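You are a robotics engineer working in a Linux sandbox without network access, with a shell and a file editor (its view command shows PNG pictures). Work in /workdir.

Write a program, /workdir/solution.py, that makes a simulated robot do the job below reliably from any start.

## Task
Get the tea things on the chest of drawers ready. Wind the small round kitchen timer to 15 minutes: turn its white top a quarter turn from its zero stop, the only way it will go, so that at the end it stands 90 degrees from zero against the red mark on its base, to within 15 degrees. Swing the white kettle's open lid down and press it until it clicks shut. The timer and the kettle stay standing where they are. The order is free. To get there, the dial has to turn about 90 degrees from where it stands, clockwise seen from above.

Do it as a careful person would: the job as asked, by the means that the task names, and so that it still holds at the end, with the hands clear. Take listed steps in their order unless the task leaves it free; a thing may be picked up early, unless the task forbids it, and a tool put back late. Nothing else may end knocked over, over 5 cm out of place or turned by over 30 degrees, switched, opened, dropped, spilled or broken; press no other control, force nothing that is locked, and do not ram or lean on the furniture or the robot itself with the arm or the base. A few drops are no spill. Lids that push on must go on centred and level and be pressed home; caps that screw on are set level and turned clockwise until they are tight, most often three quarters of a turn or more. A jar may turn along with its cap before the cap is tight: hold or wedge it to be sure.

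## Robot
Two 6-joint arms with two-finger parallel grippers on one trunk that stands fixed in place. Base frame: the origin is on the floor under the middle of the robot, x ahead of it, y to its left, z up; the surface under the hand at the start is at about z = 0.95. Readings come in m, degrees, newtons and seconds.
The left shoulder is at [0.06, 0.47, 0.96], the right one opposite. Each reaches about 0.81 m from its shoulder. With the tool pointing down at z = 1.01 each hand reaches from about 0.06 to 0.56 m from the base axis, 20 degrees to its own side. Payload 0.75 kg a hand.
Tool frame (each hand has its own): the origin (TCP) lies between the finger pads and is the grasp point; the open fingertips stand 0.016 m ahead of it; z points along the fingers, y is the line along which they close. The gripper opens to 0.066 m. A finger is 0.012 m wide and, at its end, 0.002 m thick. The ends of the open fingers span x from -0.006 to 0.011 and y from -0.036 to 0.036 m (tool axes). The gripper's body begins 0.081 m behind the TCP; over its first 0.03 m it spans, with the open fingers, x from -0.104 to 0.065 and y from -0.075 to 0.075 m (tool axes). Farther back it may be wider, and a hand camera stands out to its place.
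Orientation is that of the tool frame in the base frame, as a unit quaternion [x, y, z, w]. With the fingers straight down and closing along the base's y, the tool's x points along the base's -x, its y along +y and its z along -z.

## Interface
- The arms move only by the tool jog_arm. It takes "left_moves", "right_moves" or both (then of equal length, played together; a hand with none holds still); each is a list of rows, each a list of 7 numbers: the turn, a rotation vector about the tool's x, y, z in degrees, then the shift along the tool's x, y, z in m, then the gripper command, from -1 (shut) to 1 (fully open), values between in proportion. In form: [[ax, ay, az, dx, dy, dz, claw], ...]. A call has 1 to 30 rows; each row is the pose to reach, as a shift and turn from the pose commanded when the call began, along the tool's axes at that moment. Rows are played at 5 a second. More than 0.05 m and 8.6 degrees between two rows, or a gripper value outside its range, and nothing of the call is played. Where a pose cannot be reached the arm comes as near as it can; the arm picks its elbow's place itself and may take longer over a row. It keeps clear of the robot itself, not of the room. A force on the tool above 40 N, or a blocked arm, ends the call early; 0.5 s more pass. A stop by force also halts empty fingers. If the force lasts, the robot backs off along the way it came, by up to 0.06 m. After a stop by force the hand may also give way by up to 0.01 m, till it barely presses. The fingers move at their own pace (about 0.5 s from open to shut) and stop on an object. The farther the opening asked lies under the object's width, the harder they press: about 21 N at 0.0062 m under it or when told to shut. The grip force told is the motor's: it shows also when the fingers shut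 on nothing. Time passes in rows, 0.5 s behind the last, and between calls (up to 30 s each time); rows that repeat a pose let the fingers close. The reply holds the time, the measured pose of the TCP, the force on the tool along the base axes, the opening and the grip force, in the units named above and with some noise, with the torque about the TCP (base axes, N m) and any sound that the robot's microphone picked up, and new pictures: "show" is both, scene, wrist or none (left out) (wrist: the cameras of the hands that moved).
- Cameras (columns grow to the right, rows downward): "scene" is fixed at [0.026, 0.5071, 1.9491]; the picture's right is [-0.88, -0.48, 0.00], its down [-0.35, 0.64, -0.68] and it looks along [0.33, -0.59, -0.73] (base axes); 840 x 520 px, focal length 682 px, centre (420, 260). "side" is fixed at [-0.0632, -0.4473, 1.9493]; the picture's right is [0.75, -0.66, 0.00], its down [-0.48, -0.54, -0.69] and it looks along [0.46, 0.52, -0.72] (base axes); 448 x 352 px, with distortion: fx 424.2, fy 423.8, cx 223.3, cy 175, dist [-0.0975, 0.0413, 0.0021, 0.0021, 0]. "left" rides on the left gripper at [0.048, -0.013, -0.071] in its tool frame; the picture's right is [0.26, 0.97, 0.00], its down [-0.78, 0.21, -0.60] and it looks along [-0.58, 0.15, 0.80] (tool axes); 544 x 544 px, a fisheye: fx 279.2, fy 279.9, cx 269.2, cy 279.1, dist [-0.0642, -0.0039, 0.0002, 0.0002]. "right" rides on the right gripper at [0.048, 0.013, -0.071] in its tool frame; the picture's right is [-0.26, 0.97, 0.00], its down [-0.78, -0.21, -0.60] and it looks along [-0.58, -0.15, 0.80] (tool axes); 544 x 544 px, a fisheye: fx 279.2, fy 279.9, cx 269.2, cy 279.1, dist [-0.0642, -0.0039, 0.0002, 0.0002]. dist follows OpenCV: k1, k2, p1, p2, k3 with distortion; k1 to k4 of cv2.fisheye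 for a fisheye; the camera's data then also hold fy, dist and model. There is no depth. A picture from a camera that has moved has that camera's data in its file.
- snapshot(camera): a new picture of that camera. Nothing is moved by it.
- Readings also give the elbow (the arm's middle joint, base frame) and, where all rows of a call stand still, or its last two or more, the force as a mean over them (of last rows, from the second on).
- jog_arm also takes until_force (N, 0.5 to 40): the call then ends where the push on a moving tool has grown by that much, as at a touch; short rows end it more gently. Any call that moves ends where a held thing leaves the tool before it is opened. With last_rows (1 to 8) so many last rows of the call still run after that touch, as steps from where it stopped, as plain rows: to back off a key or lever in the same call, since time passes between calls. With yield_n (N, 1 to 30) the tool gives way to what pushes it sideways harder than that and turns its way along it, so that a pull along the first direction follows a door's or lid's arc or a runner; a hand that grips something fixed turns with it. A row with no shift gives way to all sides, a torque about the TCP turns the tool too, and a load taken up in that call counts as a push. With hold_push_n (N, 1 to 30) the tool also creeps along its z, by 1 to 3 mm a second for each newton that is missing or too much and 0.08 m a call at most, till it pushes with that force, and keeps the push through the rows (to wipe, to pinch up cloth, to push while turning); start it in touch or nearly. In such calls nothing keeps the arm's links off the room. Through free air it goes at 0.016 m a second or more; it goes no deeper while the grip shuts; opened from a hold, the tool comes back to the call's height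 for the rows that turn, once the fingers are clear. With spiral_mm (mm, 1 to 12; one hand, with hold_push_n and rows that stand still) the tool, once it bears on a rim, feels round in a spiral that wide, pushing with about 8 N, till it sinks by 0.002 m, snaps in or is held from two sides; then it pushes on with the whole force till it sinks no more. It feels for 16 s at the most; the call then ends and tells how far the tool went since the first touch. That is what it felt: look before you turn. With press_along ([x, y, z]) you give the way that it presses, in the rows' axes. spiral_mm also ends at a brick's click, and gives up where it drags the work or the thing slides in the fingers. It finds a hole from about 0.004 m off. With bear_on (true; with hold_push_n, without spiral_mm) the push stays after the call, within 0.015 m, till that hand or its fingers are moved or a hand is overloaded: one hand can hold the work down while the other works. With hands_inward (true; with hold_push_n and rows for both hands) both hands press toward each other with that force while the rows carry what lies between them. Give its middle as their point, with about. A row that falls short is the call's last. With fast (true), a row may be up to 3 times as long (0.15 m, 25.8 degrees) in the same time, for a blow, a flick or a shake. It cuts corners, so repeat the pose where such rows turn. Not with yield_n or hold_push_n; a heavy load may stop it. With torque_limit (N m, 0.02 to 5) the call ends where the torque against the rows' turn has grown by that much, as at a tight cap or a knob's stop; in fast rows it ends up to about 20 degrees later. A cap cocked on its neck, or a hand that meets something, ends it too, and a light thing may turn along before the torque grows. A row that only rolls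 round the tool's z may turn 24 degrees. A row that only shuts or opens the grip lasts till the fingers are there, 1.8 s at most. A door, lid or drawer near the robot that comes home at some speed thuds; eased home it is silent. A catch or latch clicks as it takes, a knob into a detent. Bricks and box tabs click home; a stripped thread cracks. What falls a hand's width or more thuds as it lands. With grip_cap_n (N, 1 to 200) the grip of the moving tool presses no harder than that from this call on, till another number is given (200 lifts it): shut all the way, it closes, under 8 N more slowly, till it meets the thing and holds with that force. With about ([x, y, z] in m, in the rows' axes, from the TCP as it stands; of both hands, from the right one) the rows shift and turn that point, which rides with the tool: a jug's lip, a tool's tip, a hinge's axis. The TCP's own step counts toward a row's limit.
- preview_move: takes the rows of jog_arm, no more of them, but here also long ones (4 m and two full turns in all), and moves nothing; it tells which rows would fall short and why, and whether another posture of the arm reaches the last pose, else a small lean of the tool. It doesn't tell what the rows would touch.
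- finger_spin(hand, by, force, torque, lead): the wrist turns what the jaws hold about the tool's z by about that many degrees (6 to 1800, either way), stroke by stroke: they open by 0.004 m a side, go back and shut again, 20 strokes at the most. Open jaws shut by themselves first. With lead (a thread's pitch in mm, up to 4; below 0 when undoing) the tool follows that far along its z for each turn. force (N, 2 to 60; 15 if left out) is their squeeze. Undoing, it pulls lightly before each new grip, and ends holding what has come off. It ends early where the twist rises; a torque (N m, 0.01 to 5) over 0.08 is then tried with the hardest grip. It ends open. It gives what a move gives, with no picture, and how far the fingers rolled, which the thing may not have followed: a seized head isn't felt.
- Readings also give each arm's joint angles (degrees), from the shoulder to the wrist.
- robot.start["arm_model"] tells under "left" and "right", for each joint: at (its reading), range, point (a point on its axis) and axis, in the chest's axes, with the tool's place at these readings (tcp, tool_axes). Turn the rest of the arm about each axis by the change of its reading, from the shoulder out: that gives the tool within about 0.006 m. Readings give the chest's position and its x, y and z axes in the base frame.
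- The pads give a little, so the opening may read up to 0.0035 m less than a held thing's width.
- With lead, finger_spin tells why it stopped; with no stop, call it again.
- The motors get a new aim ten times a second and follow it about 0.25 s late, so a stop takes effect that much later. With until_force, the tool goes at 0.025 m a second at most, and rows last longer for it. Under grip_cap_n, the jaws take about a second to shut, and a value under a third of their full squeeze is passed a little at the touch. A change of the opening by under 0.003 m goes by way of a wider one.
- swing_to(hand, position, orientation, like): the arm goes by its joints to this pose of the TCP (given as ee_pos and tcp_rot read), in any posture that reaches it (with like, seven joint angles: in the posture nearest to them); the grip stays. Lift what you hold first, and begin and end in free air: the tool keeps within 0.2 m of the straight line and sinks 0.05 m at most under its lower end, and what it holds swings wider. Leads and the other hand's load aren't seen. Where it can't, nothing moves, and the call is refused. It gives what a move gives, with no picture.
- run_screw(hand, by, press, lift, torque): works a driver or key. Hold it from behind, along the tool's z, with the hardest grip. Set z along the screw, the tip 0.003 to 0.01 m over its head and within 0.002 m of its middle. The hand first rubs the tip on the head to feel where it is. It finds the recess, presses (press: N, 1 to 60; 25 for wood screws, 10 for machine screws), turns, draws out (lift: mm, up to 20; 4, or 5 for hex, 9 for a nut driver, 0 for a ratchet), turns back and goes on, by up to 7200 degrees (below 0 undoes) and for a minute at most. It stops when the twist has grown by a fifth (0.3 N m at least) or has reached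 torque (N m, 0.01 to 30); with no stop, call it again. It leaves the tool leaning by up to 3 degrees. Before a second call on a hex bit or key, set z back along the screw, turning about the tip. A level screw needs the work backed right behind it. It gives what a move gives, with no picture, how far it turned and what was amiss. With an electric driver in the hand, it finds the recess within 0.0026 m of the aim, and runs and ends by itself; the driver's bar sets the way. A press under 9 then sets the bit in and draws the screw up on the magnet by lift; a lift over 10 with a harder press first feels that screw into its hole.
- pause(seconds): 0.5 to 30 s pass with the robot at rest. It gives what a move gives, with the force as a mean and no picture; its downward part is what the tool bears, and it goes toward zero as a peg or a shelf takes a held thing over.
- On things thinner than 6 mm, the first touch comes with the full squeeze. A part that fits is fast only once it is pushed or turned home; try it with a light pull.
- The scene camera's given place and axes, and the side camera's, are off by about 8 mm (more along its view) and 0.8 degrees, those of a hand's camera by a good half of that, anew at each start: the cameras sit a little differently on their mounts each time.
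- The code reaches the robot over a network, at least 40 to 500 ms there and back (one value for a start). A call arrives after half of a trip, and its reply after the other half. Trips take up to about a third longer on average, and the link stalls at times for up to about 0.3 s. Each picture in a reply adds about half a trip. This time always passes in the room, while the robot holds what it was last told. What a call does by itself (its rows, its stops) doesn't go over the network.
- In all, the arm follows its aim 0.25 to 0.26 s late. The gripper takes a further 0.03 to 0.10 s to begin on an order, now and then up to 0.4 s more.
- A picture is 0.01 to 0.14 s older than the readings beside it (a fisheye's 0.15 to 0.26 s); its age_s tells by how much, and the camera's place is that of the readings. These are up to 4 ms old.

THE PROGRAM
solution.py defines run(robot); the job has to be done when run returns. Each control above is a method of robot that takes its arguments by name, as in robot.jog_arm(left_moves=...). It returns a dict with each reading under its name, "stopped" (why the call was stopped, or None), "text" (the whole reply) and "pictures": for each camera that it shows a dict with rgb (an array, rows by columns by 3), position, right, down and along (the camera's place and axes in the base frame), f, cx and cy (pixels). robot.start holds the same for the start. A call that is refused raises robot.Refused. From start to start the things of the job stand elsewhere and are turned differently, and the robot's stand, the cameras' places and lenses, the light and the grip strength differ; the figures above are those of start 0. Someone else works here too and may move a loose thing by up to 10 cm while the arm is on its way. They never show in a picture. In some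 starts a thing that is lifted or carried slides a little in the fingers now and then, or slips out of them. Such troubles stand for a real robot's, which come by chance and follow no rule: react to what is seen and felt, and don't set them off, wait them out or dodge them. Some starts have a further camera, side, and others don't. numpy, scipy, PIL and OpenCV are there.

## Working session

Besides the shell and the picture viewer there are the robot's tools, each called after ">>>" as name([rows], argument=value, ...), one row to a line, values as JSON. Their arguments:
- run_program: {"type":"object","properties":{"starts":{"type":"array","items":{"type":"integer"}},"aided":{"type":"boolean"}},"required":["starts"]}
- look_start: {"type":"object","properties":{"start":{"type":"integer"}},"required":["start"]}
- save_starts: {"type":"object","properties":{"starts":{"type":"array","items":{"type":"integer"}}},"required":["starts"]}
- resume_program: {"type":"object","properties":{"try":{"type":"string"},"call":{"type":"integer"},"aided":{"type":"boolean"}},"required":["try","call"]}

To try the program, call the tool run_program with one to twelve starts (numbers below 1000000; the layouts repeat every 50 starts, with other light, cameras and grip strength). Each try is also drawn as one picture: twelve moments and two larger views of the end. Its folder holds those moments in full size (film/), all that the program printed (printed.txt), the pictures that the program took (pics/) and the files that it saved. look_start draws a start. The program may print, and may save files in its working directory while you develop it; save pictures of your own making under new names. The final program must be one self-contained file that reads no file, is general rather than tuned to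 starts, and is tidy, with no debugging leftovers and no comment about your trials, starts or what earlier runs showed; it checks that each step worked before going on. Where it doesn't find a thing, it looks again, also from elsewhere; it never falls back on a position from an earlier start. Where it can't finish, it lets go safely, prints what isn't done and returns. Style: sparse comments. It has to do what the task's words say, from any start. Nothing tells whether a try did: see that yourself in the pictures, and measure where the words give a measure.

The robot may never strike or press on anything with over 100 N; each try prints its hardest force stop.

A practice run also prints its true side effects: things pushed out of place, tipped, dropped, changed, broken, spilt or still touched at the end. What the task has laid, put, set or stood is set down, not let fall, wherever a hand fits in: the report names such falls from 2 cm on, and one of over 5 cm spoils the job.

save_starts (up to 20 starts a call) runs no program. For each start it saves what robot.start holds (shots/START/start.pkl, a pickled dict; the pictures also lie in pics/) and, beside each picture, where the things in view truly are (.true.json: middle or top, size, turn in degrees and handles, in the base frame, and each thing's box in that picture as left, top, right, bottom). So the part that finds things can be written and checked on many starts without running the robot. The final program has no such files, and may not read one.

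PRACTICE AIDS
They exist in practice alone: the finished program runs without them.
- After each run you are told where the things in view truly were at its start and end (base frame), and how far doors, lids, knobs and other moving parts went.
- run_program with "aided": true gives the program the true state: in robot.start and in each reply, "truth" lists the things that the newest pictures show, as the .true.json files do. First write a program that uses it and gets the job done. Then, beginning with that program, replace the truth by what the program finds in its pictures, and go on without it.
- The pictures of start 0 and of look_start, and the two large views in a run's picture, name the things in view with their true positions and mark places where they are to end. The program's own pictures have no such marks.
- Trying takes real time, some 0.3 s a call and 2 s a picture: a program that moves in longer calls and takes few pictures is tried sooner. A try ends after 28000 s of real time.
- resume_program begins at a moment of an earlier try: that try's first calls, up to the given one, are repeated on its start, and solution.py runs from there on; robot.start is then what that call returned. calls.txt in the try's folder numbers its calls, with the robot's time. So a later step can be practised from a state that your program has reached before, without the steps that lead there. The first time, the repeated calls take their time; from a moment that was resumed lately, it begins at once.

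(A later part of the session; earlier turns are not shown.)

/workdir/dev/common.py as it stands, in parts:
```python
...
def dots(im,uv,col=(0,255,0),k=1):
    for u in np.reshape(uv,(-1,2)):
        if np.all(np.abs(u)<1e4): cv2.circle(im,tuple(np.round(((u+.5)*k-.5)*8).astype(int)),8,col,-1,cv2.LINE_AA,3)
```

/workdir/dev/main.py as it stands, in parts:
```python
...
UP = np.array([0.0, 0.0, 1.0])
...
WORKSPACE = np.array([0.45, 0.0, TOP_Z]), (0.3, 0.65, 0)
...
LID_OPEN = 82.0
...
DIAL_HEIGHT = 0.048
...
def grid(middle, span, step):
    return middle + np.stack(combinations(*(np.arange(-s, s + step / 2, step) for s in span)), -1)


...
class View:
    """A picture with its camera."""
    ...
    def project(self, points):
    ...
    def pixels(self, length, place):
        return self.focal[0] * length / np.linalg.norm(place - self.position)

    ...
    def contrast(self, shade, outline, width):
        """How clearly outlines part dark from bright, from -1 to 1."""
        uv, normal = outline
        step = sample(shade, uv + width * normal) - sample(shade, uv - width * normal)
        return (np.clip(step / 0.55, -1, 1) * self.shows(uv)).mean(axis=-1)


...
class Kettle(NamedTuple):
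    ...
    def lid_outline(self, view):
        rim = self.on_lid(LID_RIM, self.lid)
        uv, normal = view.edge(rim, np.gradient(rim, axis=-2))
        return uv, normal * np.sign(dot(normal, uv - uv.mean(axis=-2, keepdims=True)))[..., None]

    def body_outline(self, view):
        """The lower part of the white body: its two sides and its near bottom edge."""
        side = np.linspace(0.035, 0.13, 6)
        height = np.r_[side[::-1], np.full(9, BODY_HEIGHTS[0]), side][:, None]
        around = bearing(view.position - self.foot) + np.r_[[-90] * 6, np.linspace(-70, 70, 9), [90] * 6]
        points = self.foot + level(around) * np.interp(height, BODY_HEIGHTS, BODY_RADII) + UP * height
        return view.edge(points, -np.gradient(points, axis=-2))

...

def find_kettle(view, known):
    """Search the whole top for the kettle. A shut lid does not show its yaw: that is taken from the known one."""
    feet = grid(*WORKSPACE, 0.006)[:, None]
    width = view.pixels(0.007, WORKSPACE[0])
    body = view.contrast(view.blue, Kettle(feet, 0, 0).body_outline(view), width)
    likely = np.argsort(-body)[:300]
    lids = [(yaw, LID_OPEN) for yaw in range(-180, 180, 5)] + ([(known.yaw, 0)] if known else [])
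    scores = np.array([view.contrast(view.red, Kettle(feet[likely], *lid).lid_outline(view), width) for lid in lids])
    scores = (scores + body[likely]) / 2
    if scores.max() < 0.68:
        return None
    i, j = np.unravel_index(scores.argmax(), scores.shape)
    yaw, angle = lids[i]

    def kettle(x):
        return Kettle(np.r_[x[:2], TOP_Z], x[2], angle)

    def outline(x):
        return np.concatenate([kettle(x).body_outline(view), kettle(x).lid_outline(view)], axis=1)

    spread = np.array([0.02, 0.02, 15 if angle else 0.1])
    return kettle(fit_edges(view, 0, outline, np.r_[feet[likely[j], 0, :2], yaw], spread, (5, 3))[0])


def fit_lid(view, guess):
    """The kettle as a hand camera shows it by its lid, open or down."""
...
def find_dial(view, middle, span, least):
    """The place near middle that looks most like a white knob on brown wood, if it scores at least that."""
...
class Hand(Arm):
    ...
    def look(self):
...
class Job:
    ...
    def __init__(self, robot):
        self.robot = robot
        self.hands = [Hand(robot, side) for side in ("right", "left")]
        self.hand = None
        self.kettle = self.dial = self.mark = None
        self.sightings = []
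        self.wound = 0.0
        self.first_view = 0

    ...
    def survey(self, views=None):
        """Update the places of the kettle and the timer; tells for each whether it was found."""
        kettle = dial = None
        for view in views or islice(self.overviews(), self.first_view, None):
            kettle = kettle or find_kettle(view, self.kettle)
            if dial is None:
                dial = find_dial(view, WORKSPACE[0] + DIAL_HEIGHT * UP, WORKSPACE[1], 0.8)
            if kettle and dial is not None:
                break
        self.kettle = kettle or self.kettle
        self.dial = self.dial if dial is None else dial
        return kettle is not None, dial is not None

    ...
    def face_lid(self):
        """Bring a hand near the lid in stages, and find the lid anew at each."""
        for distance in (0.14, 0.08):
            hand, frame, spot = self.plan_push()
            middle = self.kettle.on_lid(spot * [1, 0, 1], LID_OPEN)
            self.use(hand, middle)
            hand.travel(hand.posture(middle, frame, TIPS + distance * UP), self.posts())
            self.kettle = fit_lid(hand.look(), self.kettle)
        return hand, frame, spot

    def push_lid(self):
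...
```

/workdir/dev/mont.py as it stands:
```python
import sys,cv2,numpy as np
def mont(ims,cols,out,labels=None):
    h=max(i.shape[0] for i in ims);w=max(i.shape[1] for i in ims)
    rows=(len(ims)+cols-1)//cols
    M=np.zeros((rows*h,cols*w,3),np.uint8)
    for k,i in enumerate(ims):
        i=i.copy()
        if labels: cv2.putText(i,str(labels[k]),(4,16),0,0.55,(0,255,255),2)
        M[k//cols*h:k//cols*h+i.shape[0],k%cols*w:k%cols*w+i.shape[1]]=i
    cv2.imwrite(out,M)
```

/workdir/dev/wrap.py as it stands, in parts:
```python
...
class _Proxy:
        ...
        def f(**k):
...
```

>>> run_program(starts=[51,53,54,61,62,63,64,81], aided=true)

```text
start 51: the program ran to its end; ended at 87 s after 57 calls; force stops 0; side effects: none; picture: runs/014_start51/film.png
truly, at the start (base frame, m): dial middle [0.355, -0.079, 0.998], turned to 0.0 degrees (shut 0.0, open 355.0); kettle lid middle [0.551, -0.013, 1.206], turned to 81.8 degrees (shut 0.0, open 82.0); sponge middle [0.429, -0.4, 0.966]; wood cleaner bottle trigger middle [0.565, -0.373, 1.175], turned to -0.0 degrees (shut 0.0, open 20.0); wood cleaner bottle middle [0.565, -0.41, 1.085], turned -90.0 degrees; kitchen timer middle [0.355, -0.079, 0.967], turned -49.0 degrees
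truly, at the end (base frame, m): dial middle [0.355, -0.079, 0.998], turned to 92.3 degrees (shut 0.0, open 355.0); kettle lid middle [0.551, 0.037, 1.149], turned to -0.0 degrees (shut 0.0, open 82.0); sponge middle [0.429, -0.4, 0.966]; wood cleaner bottle trigger middle [0.565, -0.373, 1.175], turned to -0.0 degrees (shut 0.0, open 20.0); wood cleaner bottle middle [0.565, -0.41, 1.085], turned -90.0 degrees; kitchen timer middle [0.355, -0.079, 0.967], turned -49.0 degrees
truly, parts that move: dial turns from 0 (shut) to 355 (open) degrees: 0 at the start, 0 to 93.8 on the way, 92.3 at the end; kettle lid turns from 0 (shut) to 82 (open) degrees: 81.8 at the start, -0 to 81.8 on the way, -0 at the end; wood cleaner bottle trigger turns from 0 (shut) to 20 (open) degrees: -0 at the start, -0 to -0 on the way, -0 at the end; kettle switch turns from 0 (shut) to 14 (open) degrees: 0 at the start, 0 to 0 on the way, 0 at the end; top chest drawer slides from 0 (shut) to 343 (open) mm: 0 at the start, 0 to 0 on the way, 0 at the end; second chest drawer slides from 0 (shut) to 343 (open) mm: 0 at the start, 0 to 0 on the way, 0 at the end
FAKE kettle [0.0326 0.0441 0.    ]
SETBACK shut_lid the lid is out of reach
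Done: shutting the kettle's lid.
FAKE dial [ 0.0727 -0.0587  0.    ]
  read_dial -1.0 mark -139 true [[0.0], [-49.0]] pics 11 t 51.5
  turn_dial right head 101 lean 0.0 stroke 94
  read_dial 93.0 mark -139 true [[92.9], [-49.0]] pics 15 t 80.9
Done: winding the timer.

start 53: the program ran to its end; ended at 181 s after 100 calls; force stops 0; side effects: none; picture: runs/014_start53/film.png
truly, at the start (base frame, m): dial middle [0.397, -0.148, 0.998], turned to 0.0 degrees (shut 0.0, open 355.0); kettle lid middle [0.551, -0.063, 1.206], turned to 81.8 degrees (shut 0.0, open 82.0); sponge middle [0.407, -0.45, 0.966]; wood cleaner bottle trigger middle [0.565, -0.423, 1.175], turned to -0.0 degrees (shut 0.0, open 20.0); wood cleaner bottle middle [0.565, -0.46, 1.085], turned -90.0 degrees; kitchen timer middle [0.397, -0.148, 0.967], turned -108.0 degrees
truly, at the end (base frame, m): dial middle [0.397, -0.148, 0.998], turned to 92.1 degrees (shut 0.0, open 355.0); kettle lid middle [0.551, -0.013, 1.149], turned to -0.0 degrees (shut 0.0, open 82.0); sponge middle [0.407, -0.45, 0.966]; wood cleaner bottle trigger middle [0.565, -0.423, 1.175], turned to -0.0 degrees (shut 0.0, open 20.0); wood cleaner bottle middle [0.565, -0.46, 1.085], turned -90.0 degrees; kitchen timer middle [0.397, -0.148, 0.967], turned -108.0 degrees
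truly, parts that move: dial turns from 0 (shut) to 355 (open) degrees: 0 at the start, 0 to 93.8 on the way, 92.1 at the end; kettle lid turns from 0 (shut) to 82 (open) degrees: 81.8 at the start, -0 to 81.8 on the way, -0 at the end; wood cleaner bottle trigger turns from 0 (shut) to 20 (open) degrees: -0 at the start, -0 to -0 on the way, -0 at the end; kettle switch turns from 0 (shut) to 14 (open) degrees: 0 at the start, 0 to 0 on the way, 0 at the end; top chest drawer slides from 0 (shut) to 343 (open) mm: 0 at the start, 0 to 0 on the way, 0 at the end; second chest drawer slides from 0 (shut) to 343 (open) mm: 0 at the start, 0 to 0 on the way, 0 at the end
FAKE kettle [-0.0618  0.0293  0.    ]
SETBACK shut_lid the lid is still open
SETBACK shut_lid the lid is still open
SETBACK shut_lid the lid is still open
Done: shutting the kettle's lid.
  read_dial -1.0 mark -201 true [[0.0], [-108.0]] pics 20 t 139.3
  turn_dial right head 79 lean 0.0 stroke 94
  read_dial 93.0 mark 159 true [[92.7], [-108.0]] pics 24 t 174.9
Done: winding the timer.

start 54: the program ran to its end; ended at 128 s after 68 calls; force stops 0; side effects: none; picture: runs/014_start54/film.png
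truly, at the start (base frame, m): dial middle [0.407, -0.204, 0.998], turned to 0.0 degrees (shut 0.0, open 355.0); kettle lid middle [0.551, -0.063, 1.206], turned to 81.8 degrees (shut 0.0, open 82.0); sponge middle [0.355, -0.51, 0.966]; wood cleaner bottle trigger middle [0.565, -0.423, 1.175], turned to -0.0 degrees (shut 0.0, open 20.0); wood cleaner bottle middle [0.565, -0.46, 1.085], turned -90.0 degrees; kitchen timer middle [0.407, -0.204, 0.967], turned 19.0 degrees
truly, at the end (base frame, m): dial middle [0.408, -0.204, 0.998], turned to 89.8 degrees (shut 0.0, open 355.0); kettle lid middle [0.551, -0.013, 1.149], turned to -0.0 degrees (shut 0.0, open 82.0); sponge middle [0.355, -0.51, 0.966]; wood cleaner bottle trigger middle [0.565, -0.423, 1.175], turned to -0.0 degrees (shut 0.0, open 20.0); wood cleaner bottle middle [0.565, -0.46, 1.085], turned -90.0 degrees; kitchen timer middle [0.408, -0.204, 0.967], turned 19.0 degrees
truly, parts that move: dial turns from 0 (shut) to 355 (open) degrees: 0 at the start, 0 to 92 on the way, 89.8 at the end; kettle lid turns from 0 (shut) to 82 (open) degrees: 81.8 at the start, -0 to 81.8 on the way, -0 at the end; wood cleaner bottle trigger turns from 0 (shut) to 20 (open) degrees: -0 at the start, -0 to -0 on the way, -0 at the end; kettle switch turns from 0 (shut) to 14 (open) degrees: 0 at the start, 0 to 0 on the way, 0 at the end; top chest drawer slides from 0 (shut) to 343 (open) mm: 0 at the start, 0 to 0 on the way, 0 at the end; second chest drawer slides from 0 (shut) to 343 (open) mm: 0 at the start, 0 to 0 on the way, 0 at the end
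FAKE kettle [-0.03   -0.0492  0.    ]
Done: shutting the kettle's lid.
FAKE dial [-0.0598 -0.019   0.    ]
  read_dial 0.0 mark -70 true [[0.0], [19.0]] pics 13 t 80.3
  turn_dial right head 85 lean 0.0 stroke 93
  read_dial 89.0 mark -70 true [[90.4], [19.0]] pics 17 t 121.4
Done: winding the timer.

start 61: the program ran to its end; ended at 149 s after 85 calls; force stops 0; side effects: none; picture: runs/014_start61/film.png
truly, at the start (base frame, m): dial middle [0.328, 0.03, 0.998], turned to 0.0 degrees (shut 0.0, open 355.0); kettle lid middle [0.551, -0.063, 1.206], turned to 81.8 degrees (shut 0.0, open 82.0); sponge middle [0.323, -0.45, 0.966]; wood cleaner bottle trigger middle [0.565, -0.423, 1.175], turned to -0.0 degrees (shut 0.0, open 20.0); wood cleaner bottle middle [0.565, -0.46, 1.085], turned -90.0 degrees
truly, at the end (base frame, m): dial middle [0.329, 0.031, 0.998], turned to 91.6 degrees (shut 0.0, open 355.0); kettle lid middle [0.551, -0.013, 1.149], turned to -0.0 degrees (shut 0.0, open 82.0); sponge middle [0.323, -0.45, 0.966]; wood cleaner bottle trigger middle [0.565, -0.423, 1.175], turned to -0.0 degrees (shut 0.0, open 20.0); wood cleaner bottle middle [0.565, -0.46, 1.085], turned -90.0 degrees
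truly, parts that move: dial turns from 0 (shut) to 355 (open) degrees: 0 at the start, 0 to 93.2 on the way, 91.6 at the end; kettle lid turns from 0 (shut) to 82 (open) degrees: 81.8 at the start, -0 to 81.8 on the way, -0 at the end; wood cleaner bottle trigger turns from 0 (shut) to 20 (open) degrees: -0 at the start, -0 to -0 on the way, -0 at the end; kettle switch turns from 0 (shut) to 14 (open) degrees: 0 at the start, 0 to 0 on the way, 0 at the end; top chest drawer slides from 0 (shut) to 343 (open) mm: 0 at the start, 0 to 0 on the way, 0 at the end; second chest drawer slides from 0 (shut) to 343 (open) mm: 0 at the start, 0 to 0 on the way, 0 at the end
FAKE kettle [0.0893 0.0325 0.    ]
SETBACK shut_lid the hand camera does not show the lid
Done: shutting the kettle's lid.
FAKE dial [ 0.0499 -0.0844  0.    ]
  read_dial -1.0 mark 39 true [[0.0], [129.0]] pics 18 t 98.6
  turn_dial left head -12 lean 7.5 stroke 94
  read_dial 93.0 mark 38 true [[92.3], [128.0]] pics 22 t 142.0
Done: winding the timer.

start 62: the program ran to its end; ended at 111 s after 67 calls; force stops 0; side effects: none; picture: runs/014_start62/film.png
truly, at the start (base frame, m): dial middle [0.338, -0.047, 0.998], turned to 0.0 degrees (shut 0.0, open 355.0); kettle lid middle [0.551, -0.063, 1.206], turned to 81.8 degrees (shut 0.0, open 82.0); sponge middle [0.355, -0.42, 0.966]; wood cleaner bottle trigger middle [0.565, -0.423, 1.175], turned to -0.0 degrees (shut 0.0, open 20.0); wood cleaner bottle middle [0.565, -0.46, 1.085], turned -90.0 degrees
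truly, at the end (base frame, m): dial middle [0.338, -0.048, 0.998], turned to 86.7 degrees (shut 0.0, open 355.0); kettle lid middle [0.551, -0.013, 1.149], turned to -0.0 degrees (shut 0.0, open 82.0); sponge middle [0.355, -0.42, 0.966]; wood cleaner bottle trigger middle [0.565, -0.423, 1.175], turned to -0.0 degrees (shut 0.0, open 20.0); wood cleaner bottle middle [0.565, -0.46, 1.085], turned -90.0 degrees
truly, parts that move: dial turns from 0 (shut) to 355 (open) degrees: 0 at the start, 0 to 88.6 on the way, 86.7 at the end; kettle lid turns from 0 (shut) to 82 (open) degrees: 81.8 at the start, -0 to 81.8 on the way, -0 at the end; wood cleaner bottle trigger turns from 0 (shut) to 20 (open) degrees: -0 at the start, -0 to -0 on the way, -0 at the end; kettle switch turns from 0 (shut) to 14 (open) degrees: 0 at the start, 0 to 0 on the way, 0 at the end; top chest drawer slides from 0 (shut) to 343 (open) mm: 0 at the start, 0 to 0 on the way, 0 at the end; second chest drawer slides from 0 (shut) to 343 (open) mm: 0 at the start, 0 to 0 on the way, 0 at the end
FAKE kettle [-0.0638 -0.0429  0.    ]
SETBACK shut_lid the hand camera does not show the lid
Done: shutting the kettle's lid.
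FAKE dial [ 0.0503 -0.02    0.    ]
  read_dial 2.0 mark -1 true [[0.0], [88.0]] pics 13 t 71.2
  turn_dial right head 101 lean 5.0 stroke 91
  read_dial 88.0 mark -4 true [[87.4], [86.0]] pics 17 t 104.3
Done: winding the timer.

start 63: the program ran to its end; ended at 94 s after 60 calls; force stops 0; side effects: none; picture: runs/014_start63/film.png
truly, at the start (base frame, m): dial middle [0.396, -0.175, 0.998], turned to 0.0 degrees (shut 0.0, open 355.0); kettle lid middle [0.551, -0.063, 1.206], turned to 81.8 degrees (shut 0.0, open 82.0); sponge middle [0.355, -0.497, 0.966]; wood cleaner bottle trigger middle [0.565, -0.423, 1.175], turned to -0.0 degrees (shut 0.0, open 20.0); wood cleaner bottle middle [0.565, -0.46, 1.085], turned -90.0 degrees; kitchen timer middle [0.396, -0.175, 0.967], turned -12.0 degrees
truly, at the end (base frame, m): dial middle [0.395, -0.176, 0.998], turned to 90.0 degrees (shut 0.0, open 355.0); kettle lid middle [0.551, -0.013, 1.149], turned to -0.0 degrees (shut 0.0, open 82.0); sponge middle [0.355, -0.497, 0.966]; wood cleaner bottle trigger middle [0.565, -0.423, 1.175], turned to -0.0 degrees (shut 0.0, open 20.0); wood cleaner bottle middle [0.565, -0.46, 1.085], turned -90.0 degrees; kitchen timer middle [0.395, -0.176, 0.967], turned -13.0 degrees
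truly, parts that move: dial turns from 0 (shut) to 355 (open) degrees: 0 at the start, 0 to 92.2 on the way, 90 at the end; kettle lid turns from 0 (shut) to 82 (open) degrees: 81.8 at the start, -0 to 81.8 on the way, -0 at the end; wood cleaner bottle trigger turns from 0 (shut) to 20 (open) degrees: -0 at the start, -0 to -0 on the way, -0 at the end; kettle switch turns from 0 (shut) to 14 (open) degrees: 0 at the start, 0 to 0 on the way, 0 at the end; top chest drawer slides from 0 (shut) to 343 (open) mm: 0 at the start, 0 to 0 on the way, 0 at the end; second chest drawer slides from 0 (shut) to 343 (open) mm: 0 at the start, 0 to 0 on the way, 0 at the end
FAKE kettle [-0.0636  0.0594  0.    ]
Done: shutting the kettle's lid.
FAKE dial [ 0.0602 -0.0086  0.    ]
  read_dial 0.0 mark -102 true [[0.0], [-12.0]] pics 11 t 53.8
  turn_dial right head 127 lean 0.0 stroke 93
  read_dial 91.0 mark -103 true [[90.5], [-13.0]] pics 15 t 88.6
Done: winding the timer.

start 64: the program ran to its end; ended at 164 s after 100 calls; force stops 0; side effects: none; picture: runs/014_start64/film.png
truly, at the start (base frame, m): dial middle [0.414, 0.125, 0.998], turned to 0.0 degrees (shut 0.0, open 355.0); kettle lid middle [0.551, -0.063, 1.206], turned to 81.8 degrees (shut 0.0, open 82.0); sponge middle [0.355, -0.328, 0.966]; wood cleaner bottle trigger middle [0.565, -0.423, 1.175], turned to -0.0 degrees (shut 0.0, open 20.0); wood cleaner bottle middle [0.565, -0.46, 1.085], turned -90.0 degrees; kitchen timer middle [0.414, 0.125, 0.967], turned -104.0 degrees
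truly, at the end (base frame, m): dial middle [0.415, 0.126, 0.998], turned to 88.6 degrees (shut 0.0, open 355.0); kettle lid middle [0.551, -0.013, 1.149], turned to -0.0 degrees (shut 0.0, open 82.0); sponge middle [0.355, -0.328, 0.966]; wood cleaner bottle trigger middle [0.565, -0.423, 1.175], turned to -0.0 degrees (shut 0.0, open 20.0); wood cleaner bottle middle [0.565, -0.46, 1.085], turned -90.0 degrees; kitchen timer middle [0.415, 0.126, 0.967], turned -106.0 degrees
truly, parts that move: dial turns from 0 (shut) to 355 (open) degrees: 0 at the start, 0 to 90.2 on the way, 88.6 at the end; kettle lid turns from 0 (shut) to 82 (open) degrees: 81.8 at the start, -0 to 81.8 on the way, -0 at the end; wood cleaner bottle trigger turns from 0 (shut) to 20 (open) degrees: -0 at the start, -0 to -0 on the way, -0 at the end; kettle switch turns from 0 (shut) to 14 (open) degrees: 0 at the start, 0 to 0 on the way, 0 at the end; top chest drawer slides from 0 (shut) to 343 (open) mm: 0 at the start, 0 to 0 on the way, 0 at the end
FAKE kettle [-0.008   0.0884  0.    ]
SETBACK shut_lid the lid is still open
SETBACK shut_lid the lid is still open
SETBACK shut_lid the lid is still open
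Done: shutting the kettle's lid.
  read_dial 0.0 mark 166 true [[0.0], [-104.0]] pics 21 t 125.8
  turn_dial left head 12 lean 40.0 stroke 93
  read_dial 89.0 mark 163 true [[89.2], [-106.0]] pics 25 t 158.1
Done: winding the timer.

start 81: the program ran to its end; ended at 107 s after 62 calls; force stops 0; side effects: none; picture: runs/014_start81/film.png
truly, at the start (base frame, m): dial middle [0.341, -0.071, 0.998], turned to 0.0 degrees (shut 0.0, open 355.0); kettle lid middle [0.551, -0.013, 1.206], turned to 81.8 degrees (shut 0.0, open 82.0); sponge middle [0.421, -0.4, 0.966]; wood cleaner bottle trigger middle [0.565, -0.373, 1.175], turned to -0.0 degrees (shut 0.0, open 20.0); wood cleaner bottle middle [0.565, -0.41, 1.085], turned -90.0 degrees; kitchen timer middle [0.341, -0.071, 0.967], turned 61.0 degrees
truly, at the end (base frame, m): dial middle [0.341, -0.071, 0.998], turned to 91.1 degrees (shut 0.0, open 355.0); kettle lid middle [0.551, 0.037, 1.149], turned to -0.0 degrees (shut 0.0, open 82.0); sponge middle [0.421, -0.4, 0.966]; wood cleaner bottle trigger middle [0.565, -0.373, 1.175], turned to -0.0 degrees (shut 0.0, open 20.0); wood cleaner bottle middle [0.565, -0.41, 1.085], turned -90.0 degrees; kitchen timer middle [0.341, -0.071, 0.967], turned 61.0 degrees
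truly, parts that move: dial turns from 0 (shut) to 355 (open) degrees: 0 at the start, 0 to 93 on the way, 91.1 at the end; kettle lid turns from 0 (shut) to 82 (open) degrees: 81.8 at the start, -0 to 81.8 on the way, -0 at the end; wood cleaner bottle trigger turns from 0 (shut) to 20 (open) degrees: -0 at the start, -0 to -0 on the way, -0 at the end; kettle switch turns from 0 (shut) to 14 (open) degrees: 0 at the start, 0 to 0 on the way, 0 at the end; top chest drawer slides from 0 (shut) to 343 (open) mm: 0 at the start, 0 to 0 on the way, 0 at the end; second chest drawer slides from 0 (shut) to 343 (open) mm: 0 at the start, 0 to 0 on the way, 0 at the end
FAKE kettle [0.0306 0.0478 0.    ]
Done: shutting the kettle's lid.
FAKE dial [-0.0345  0.0456  0.    ]
  read_dial 0.0 mark -29 true [[0.0], [61.0]] pics 11 t 65.3
  turn_dial right head 102 lean 0.0 stroke 93
  read_dial 92.0 mark -28 true [[91.8], [61.0]] pics 15 t 99.9
Done: winding the timer.
```

```bash
cd /workdir/dev; for s in 53 64; do grep -e survey -e fit_lid -e click -e ' pic ' ../runs/014_start$s/trace.txt | sed -n 1,13p | cut -c1-140; done; python3 - <<'E'
from common import *
from main import *
ims=[]
for s in(53,64):
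    p=pickle.load(open(f'../runs/014_start{s}/log.pkl','rb'))['pics'][3];rgb=cv2.imdecode(p['pic']['rgb'],1);v=View({**p['pic'],'rgb':rgb})
    k=find_kettle(v,Kettle(*p['kettle']));print(k)
    im=cv2.resize(rgb[...,::-1],None,fx=3,fy=3);dots(im,k.lid_outline(v)[0],k=3);dots(im,k.body_outline(v)[0],k=3);dots(im,k._replace(lid=0,yaw=90).lid_outline(v)[0],(0,0,255),k=3)
    u,w=(3*v.project(k.foot+.15*UP)).astype(int);ims.append(im[max(w-230,0):][:460,u-230:u+230])
cv2.imwrite('m0.png',np.hstack(ims))
E
```

```text
   0.0 pic 0 scene [[[0.397, -0.148, 0.998], 0.0], [[0.551, -0.063, 1.206], 81.8], [[0.397, -0.148, 0.967], -108.0, 0]]
   0.0   survey (True, True) Kettle(foot=array([ 0.5411, -0.0054,  0.95  ]), yaw=np.float64(89.18008094166807), lid=82.0) [ 0.3882 -0.1473  
   8.0 pic 1 right [[[0.397, -0.148, 0.998], 0.0], [[0.551, -0.063, 1.206], 81.8], [[0.397, -0.148, 0.967], -108.0, 0]]
   8.0   fit_lid Kettle(foot=array([0.5587, 0.0011, 0.9549]), yaw=np.float64(89.18008094166807), lid=82.0)
  10.3 pic 2 right [[[0.397, -0.148, 0.998], 0.0], [[0.551, -0.063, 1.206], 81.8], [[0.397, -0.148, 0.967], -108.0, 0]]
  10.3   fit_lid Kettle(foot=array([ 0.5577, -0.0073,  0.9563]), yaw=np.float64(89.18008094166807), lid=82.0)
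  16.8 TEXT jog_arm ['heard: click']
  38.7 pic 3 scene [[[0.397, -0.148, 0.998], 0.0], [[0.551, -0.013, 1.149], -0.0], [[0.397, -0.148, 0.967], -108.0, 0]]
  38.7   survey (True, True) Kettle(foot=array([ 0.5404, -0.0046,  0.95  ]), yaw=np.float64(-52.58849020432053), lid=82.0) [ 0.3882 -0.1473 
  38.7 pic 4 scene [[[0.397, -0.148, 0.998], 0.0], [[0.551, -0.013, 1.149], -0.0], [[0.397, -0.148, 0.967], -108.0, 0]]
  38.7   survey (True, True) Kettle(foot=array([ 0.5404, -0.0048,  0.95  ]), yaw=np.float64(-52.66860954391089), lid=82.0) [ 0.3882 -0.1473 
  47.5 pic 5 left [[[0.397, -0.148, 0.998], 0.0], [[0.551, -0.013, 1.149], -0.0], [[0.397, -0.148, 0.967], -108.0, 0]]
  47.5   fit_lid Kettle(foot=array([ 0.5368, -0.0007,  0.9591]), yaw=np.float64(-52.66860954391089), lid=0)
   0.0 pic 0 scene [[[0.414, 0.125, 0.998], 0.0], [[0.551, -0.063, 1.206], 81.8], [[0.414, 0.125, 0.967], -104.0, 0]]
   0.0   survey (True, True) Kettle(foot=array([ 0.5514, -0.0034,  0.95  ]), yaw=np.float64(91.4214111040704), lid=82.0) [0.4175 0.125  0.99
   7.9 pic 1 right [[[0.414, 0.125, 0.998], 0.0], [[0.551, -0.063, 1.206], 81.8], [[0.414, 0.125, 0.967], -104.0, 0]]
   7.9   fit_lid Kettle(foot=array([0.5522, 0.0046, 0.9446]), yaw=np.float64(91.4214111040704), lid=82.0)
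  12.4 pic 2 right [[[0.414, 0.125, 0.998], 0.0], [[0.551, -0.063, 1.206], 81.8], [[0.414, 0.125, 0.967], -104.0, 0]]
  12.4   fit_lid Kettle(foot=array([ 0.56  , -0.0022,  0.9383]), yaw=np.float64(91.4214111040704), lid=82.0)
  18.2 TEXT jog_arm ['heard: click']
  39.3 pic 3 scene [[[0.414, 0.125, 0.998], 0.0], [[0.551, -0.013, 1.149], -0.0], [[0.414, 0.125, 0.967], -104.0, 0]]
  39.3   survey (True, True) Kettle(foot=array([ 0.5516, -0.0039,  0.95  ]), yaw=np.float64(-49.606042328864454), lid=82.0) [0.4175 0.125  0
  39.3 pic 4 scene [[[0.414, 0.125, 0.998], 0.0], [[0.551, -0.013, 1.149], -0.0], [[0.414, 0.125, 0.967], -104.0, 0]]
  39.3   survey (True, True) Kettle(foot=array([ 0.5516, -0.0041,  0.95  ]), yaw=np.float64(-49.792121003613886), lid=82.0) [0.4175 0.125  0
  47.0 pic 5 left [[[0.414, 0.125, 0.998], 0.0], [[0.551, -0.013, 1.149], -0.0], [[0.414, 0.125, 0.967], -104.0, 0]]
  47.0   fit_lid Kettle(foot=array([ 0.539 , -0.0016,  0.9586]), yaw=np.float64(-49.792121003613886), lid=0)
Kettle(foot=array([ 0.54037505, -0.00457955,  0.95      ]), yaw=np.float64(-52.58849020432053), lid=82.0)
Kettle(foot=array([ 0.55155659, -0.00394485,  0.95      ]), yaw=np.float64(-49.606042328864454), lid=82.0)
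```

View /workdir/dev/m0.png

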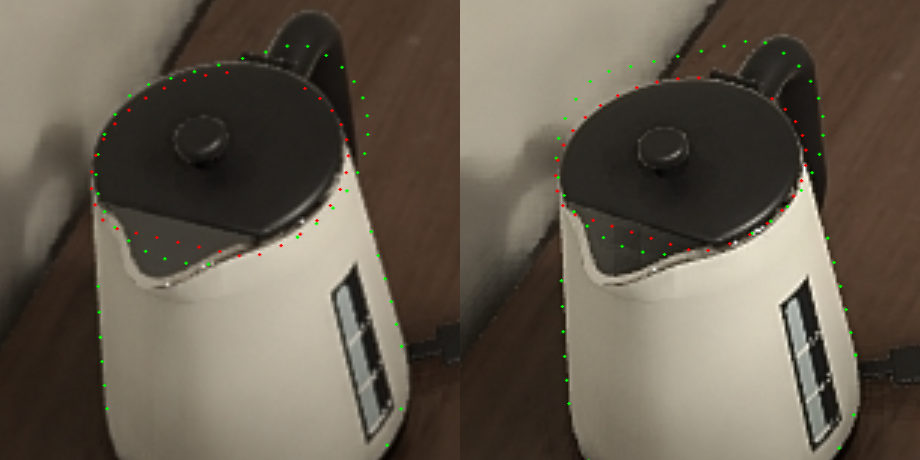

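```bash
cd /workdir/dev; python3 - <<'E'
s=open('main.py').read()
def rep(a,b):
    global s
    assert s.count(a)==1,(a,s.count(a));s=s.replace(a,b)
rep('''def find_kettle(view, known):
    """Search the whole top for the kettle. A shut lid does not show its yaw: that is taken from the known one."""''',
'''def find_kettle(view, known_yaw):
    """Search the whole top for the kettle. A shut lid is told from an open one only once the yaw is known."""''')
rep('''    lids = [(yaw, LID_OPEN) for yaw in range(-180, 180, 5)] + ([(known.yaw, 0)] if known else [])
''','''    if known_yaw is None:
        lids = [(yaw, LID_OPEN) for yaw in range(-180, 180, 5)]
    else:
        lids = [(known_yaw + change, LID_OPEN) for change in range(-45, 46, 5)] + [(known_yaw, 0)]
''')
rep("self.kettle = self.dial = self.mark = None","self.kettle = self.kettle_yaw = self.dial = self.mark = None")
rep("find_kettle(view, self.kettle)","find_kettle(view, self.kettle_yaw)")
rep("            self.kettle = fit_lid(hand.look(), self.kettle)\n","            self.kettle = fit_lid(hand.look(), self.kettle)\n            self.kettle_yaw = self.kettle.yaw\n")
open('main.py','w').write(s)
E
cat > m3.py <<'E'
from common import *
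import sys
from main import *
from multiprocessing import Pool
np.set_printoptions(suppress=True,precision=2,linewidth=200)
def two(f):
    o=[]
    for i,p in enumerate(pickle.load(open(f,'rb'))['pics']):
        if p['cam'] in('scene','side') and 'kettle lid' in p['truth']:
            v=View({**p['pic'],'rgb':cv2.imdecode(p['pic']['rgb'],1)})
            feet=grid(*WORKSPACE,.006)[:,None];w=v.pixels(.007,WORKSPACE[0]);b=v.contrast(v.blue,Kettle(feet,0,0).body_outline(v),w);l=np.argsort(-b)[:300]
            sc=lambda y,a:((v.contrast(v.red,Kettle(feet[l],y,a).lid_outline(v),w)+b[l])/2).max()
            k=find_kettle(v,90.);T=p['truth'];e=np.linalg.norm((k.foot-T['kettle lid']['pivot']-[0,.062,0])[:2]) if k else -1
            d=find_dial(v,WORKSPACE[0]+DIAL_HEIGHT*UP,WORKSPACE[1],.8);ed=-1 if d is None else np.linalg.norm(d-T['dial']['centre']) if 'dial' in T else 9
            o.append((f[8:-8],i,p['cam'],p['read'] is None,T['kettle lid']['now']>5,max(sc(y,82) for y in range(45,136,5)),sc(90,0),e,ed))
    return o
if __name__=='__main__':
    with Pool(2) as P:R=sum(P.map(two,sorted(glob.glob(f'../runs/{sys.argv[1]}/log.pkl'))),[])
    for cam in('scene','side'):
        for parked in(True,False):
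            for op in(True,False):
                r=np.array([x[5:] for x in R if x[2:5]==(cam,parked,op)])
                if len(r):print(cam,'parked',parked,'open',op,len(r),'open sc',r[:,0].min().round(2),r[:,0].max().round(2),'shut sc',r[:,1].min().round(2),r[:,1].max().round(2),'err',r[:,2].max().round(3),(r[:,2]<0).sum(),'dial',r[:,3].max().round(3),(r[:,3]<0).sum())
    print([x[:2]+x[-1:] for x in R if x[-1]>.04])
E
python3 m3.py '01[024]*'
```

```text
scene parked True open True 27 open sc 0.77 1.0 shut sc 0.59 0.9 err 0.04 0 dial 0.031 0
scene parked True open False 42 open sc 0.51 0.74 shut sc 0.74 0.97 err 0.034 0 dial 0.031 0
scene parked False open False 32 open sc 0.34 0.75 shut sc 0.49 0.97 err 0.034 6 dial 0.031 12
side parked True open False 2 open sc 0.54 0.74 shut sc 0.94 0.95 err 0.027 0 dial 0.021 0
side parked False open False 4 open sc 0.38 0.62 shut sc 0.54 0.91 err 0.014 2 dial 0.016 1
[]
```

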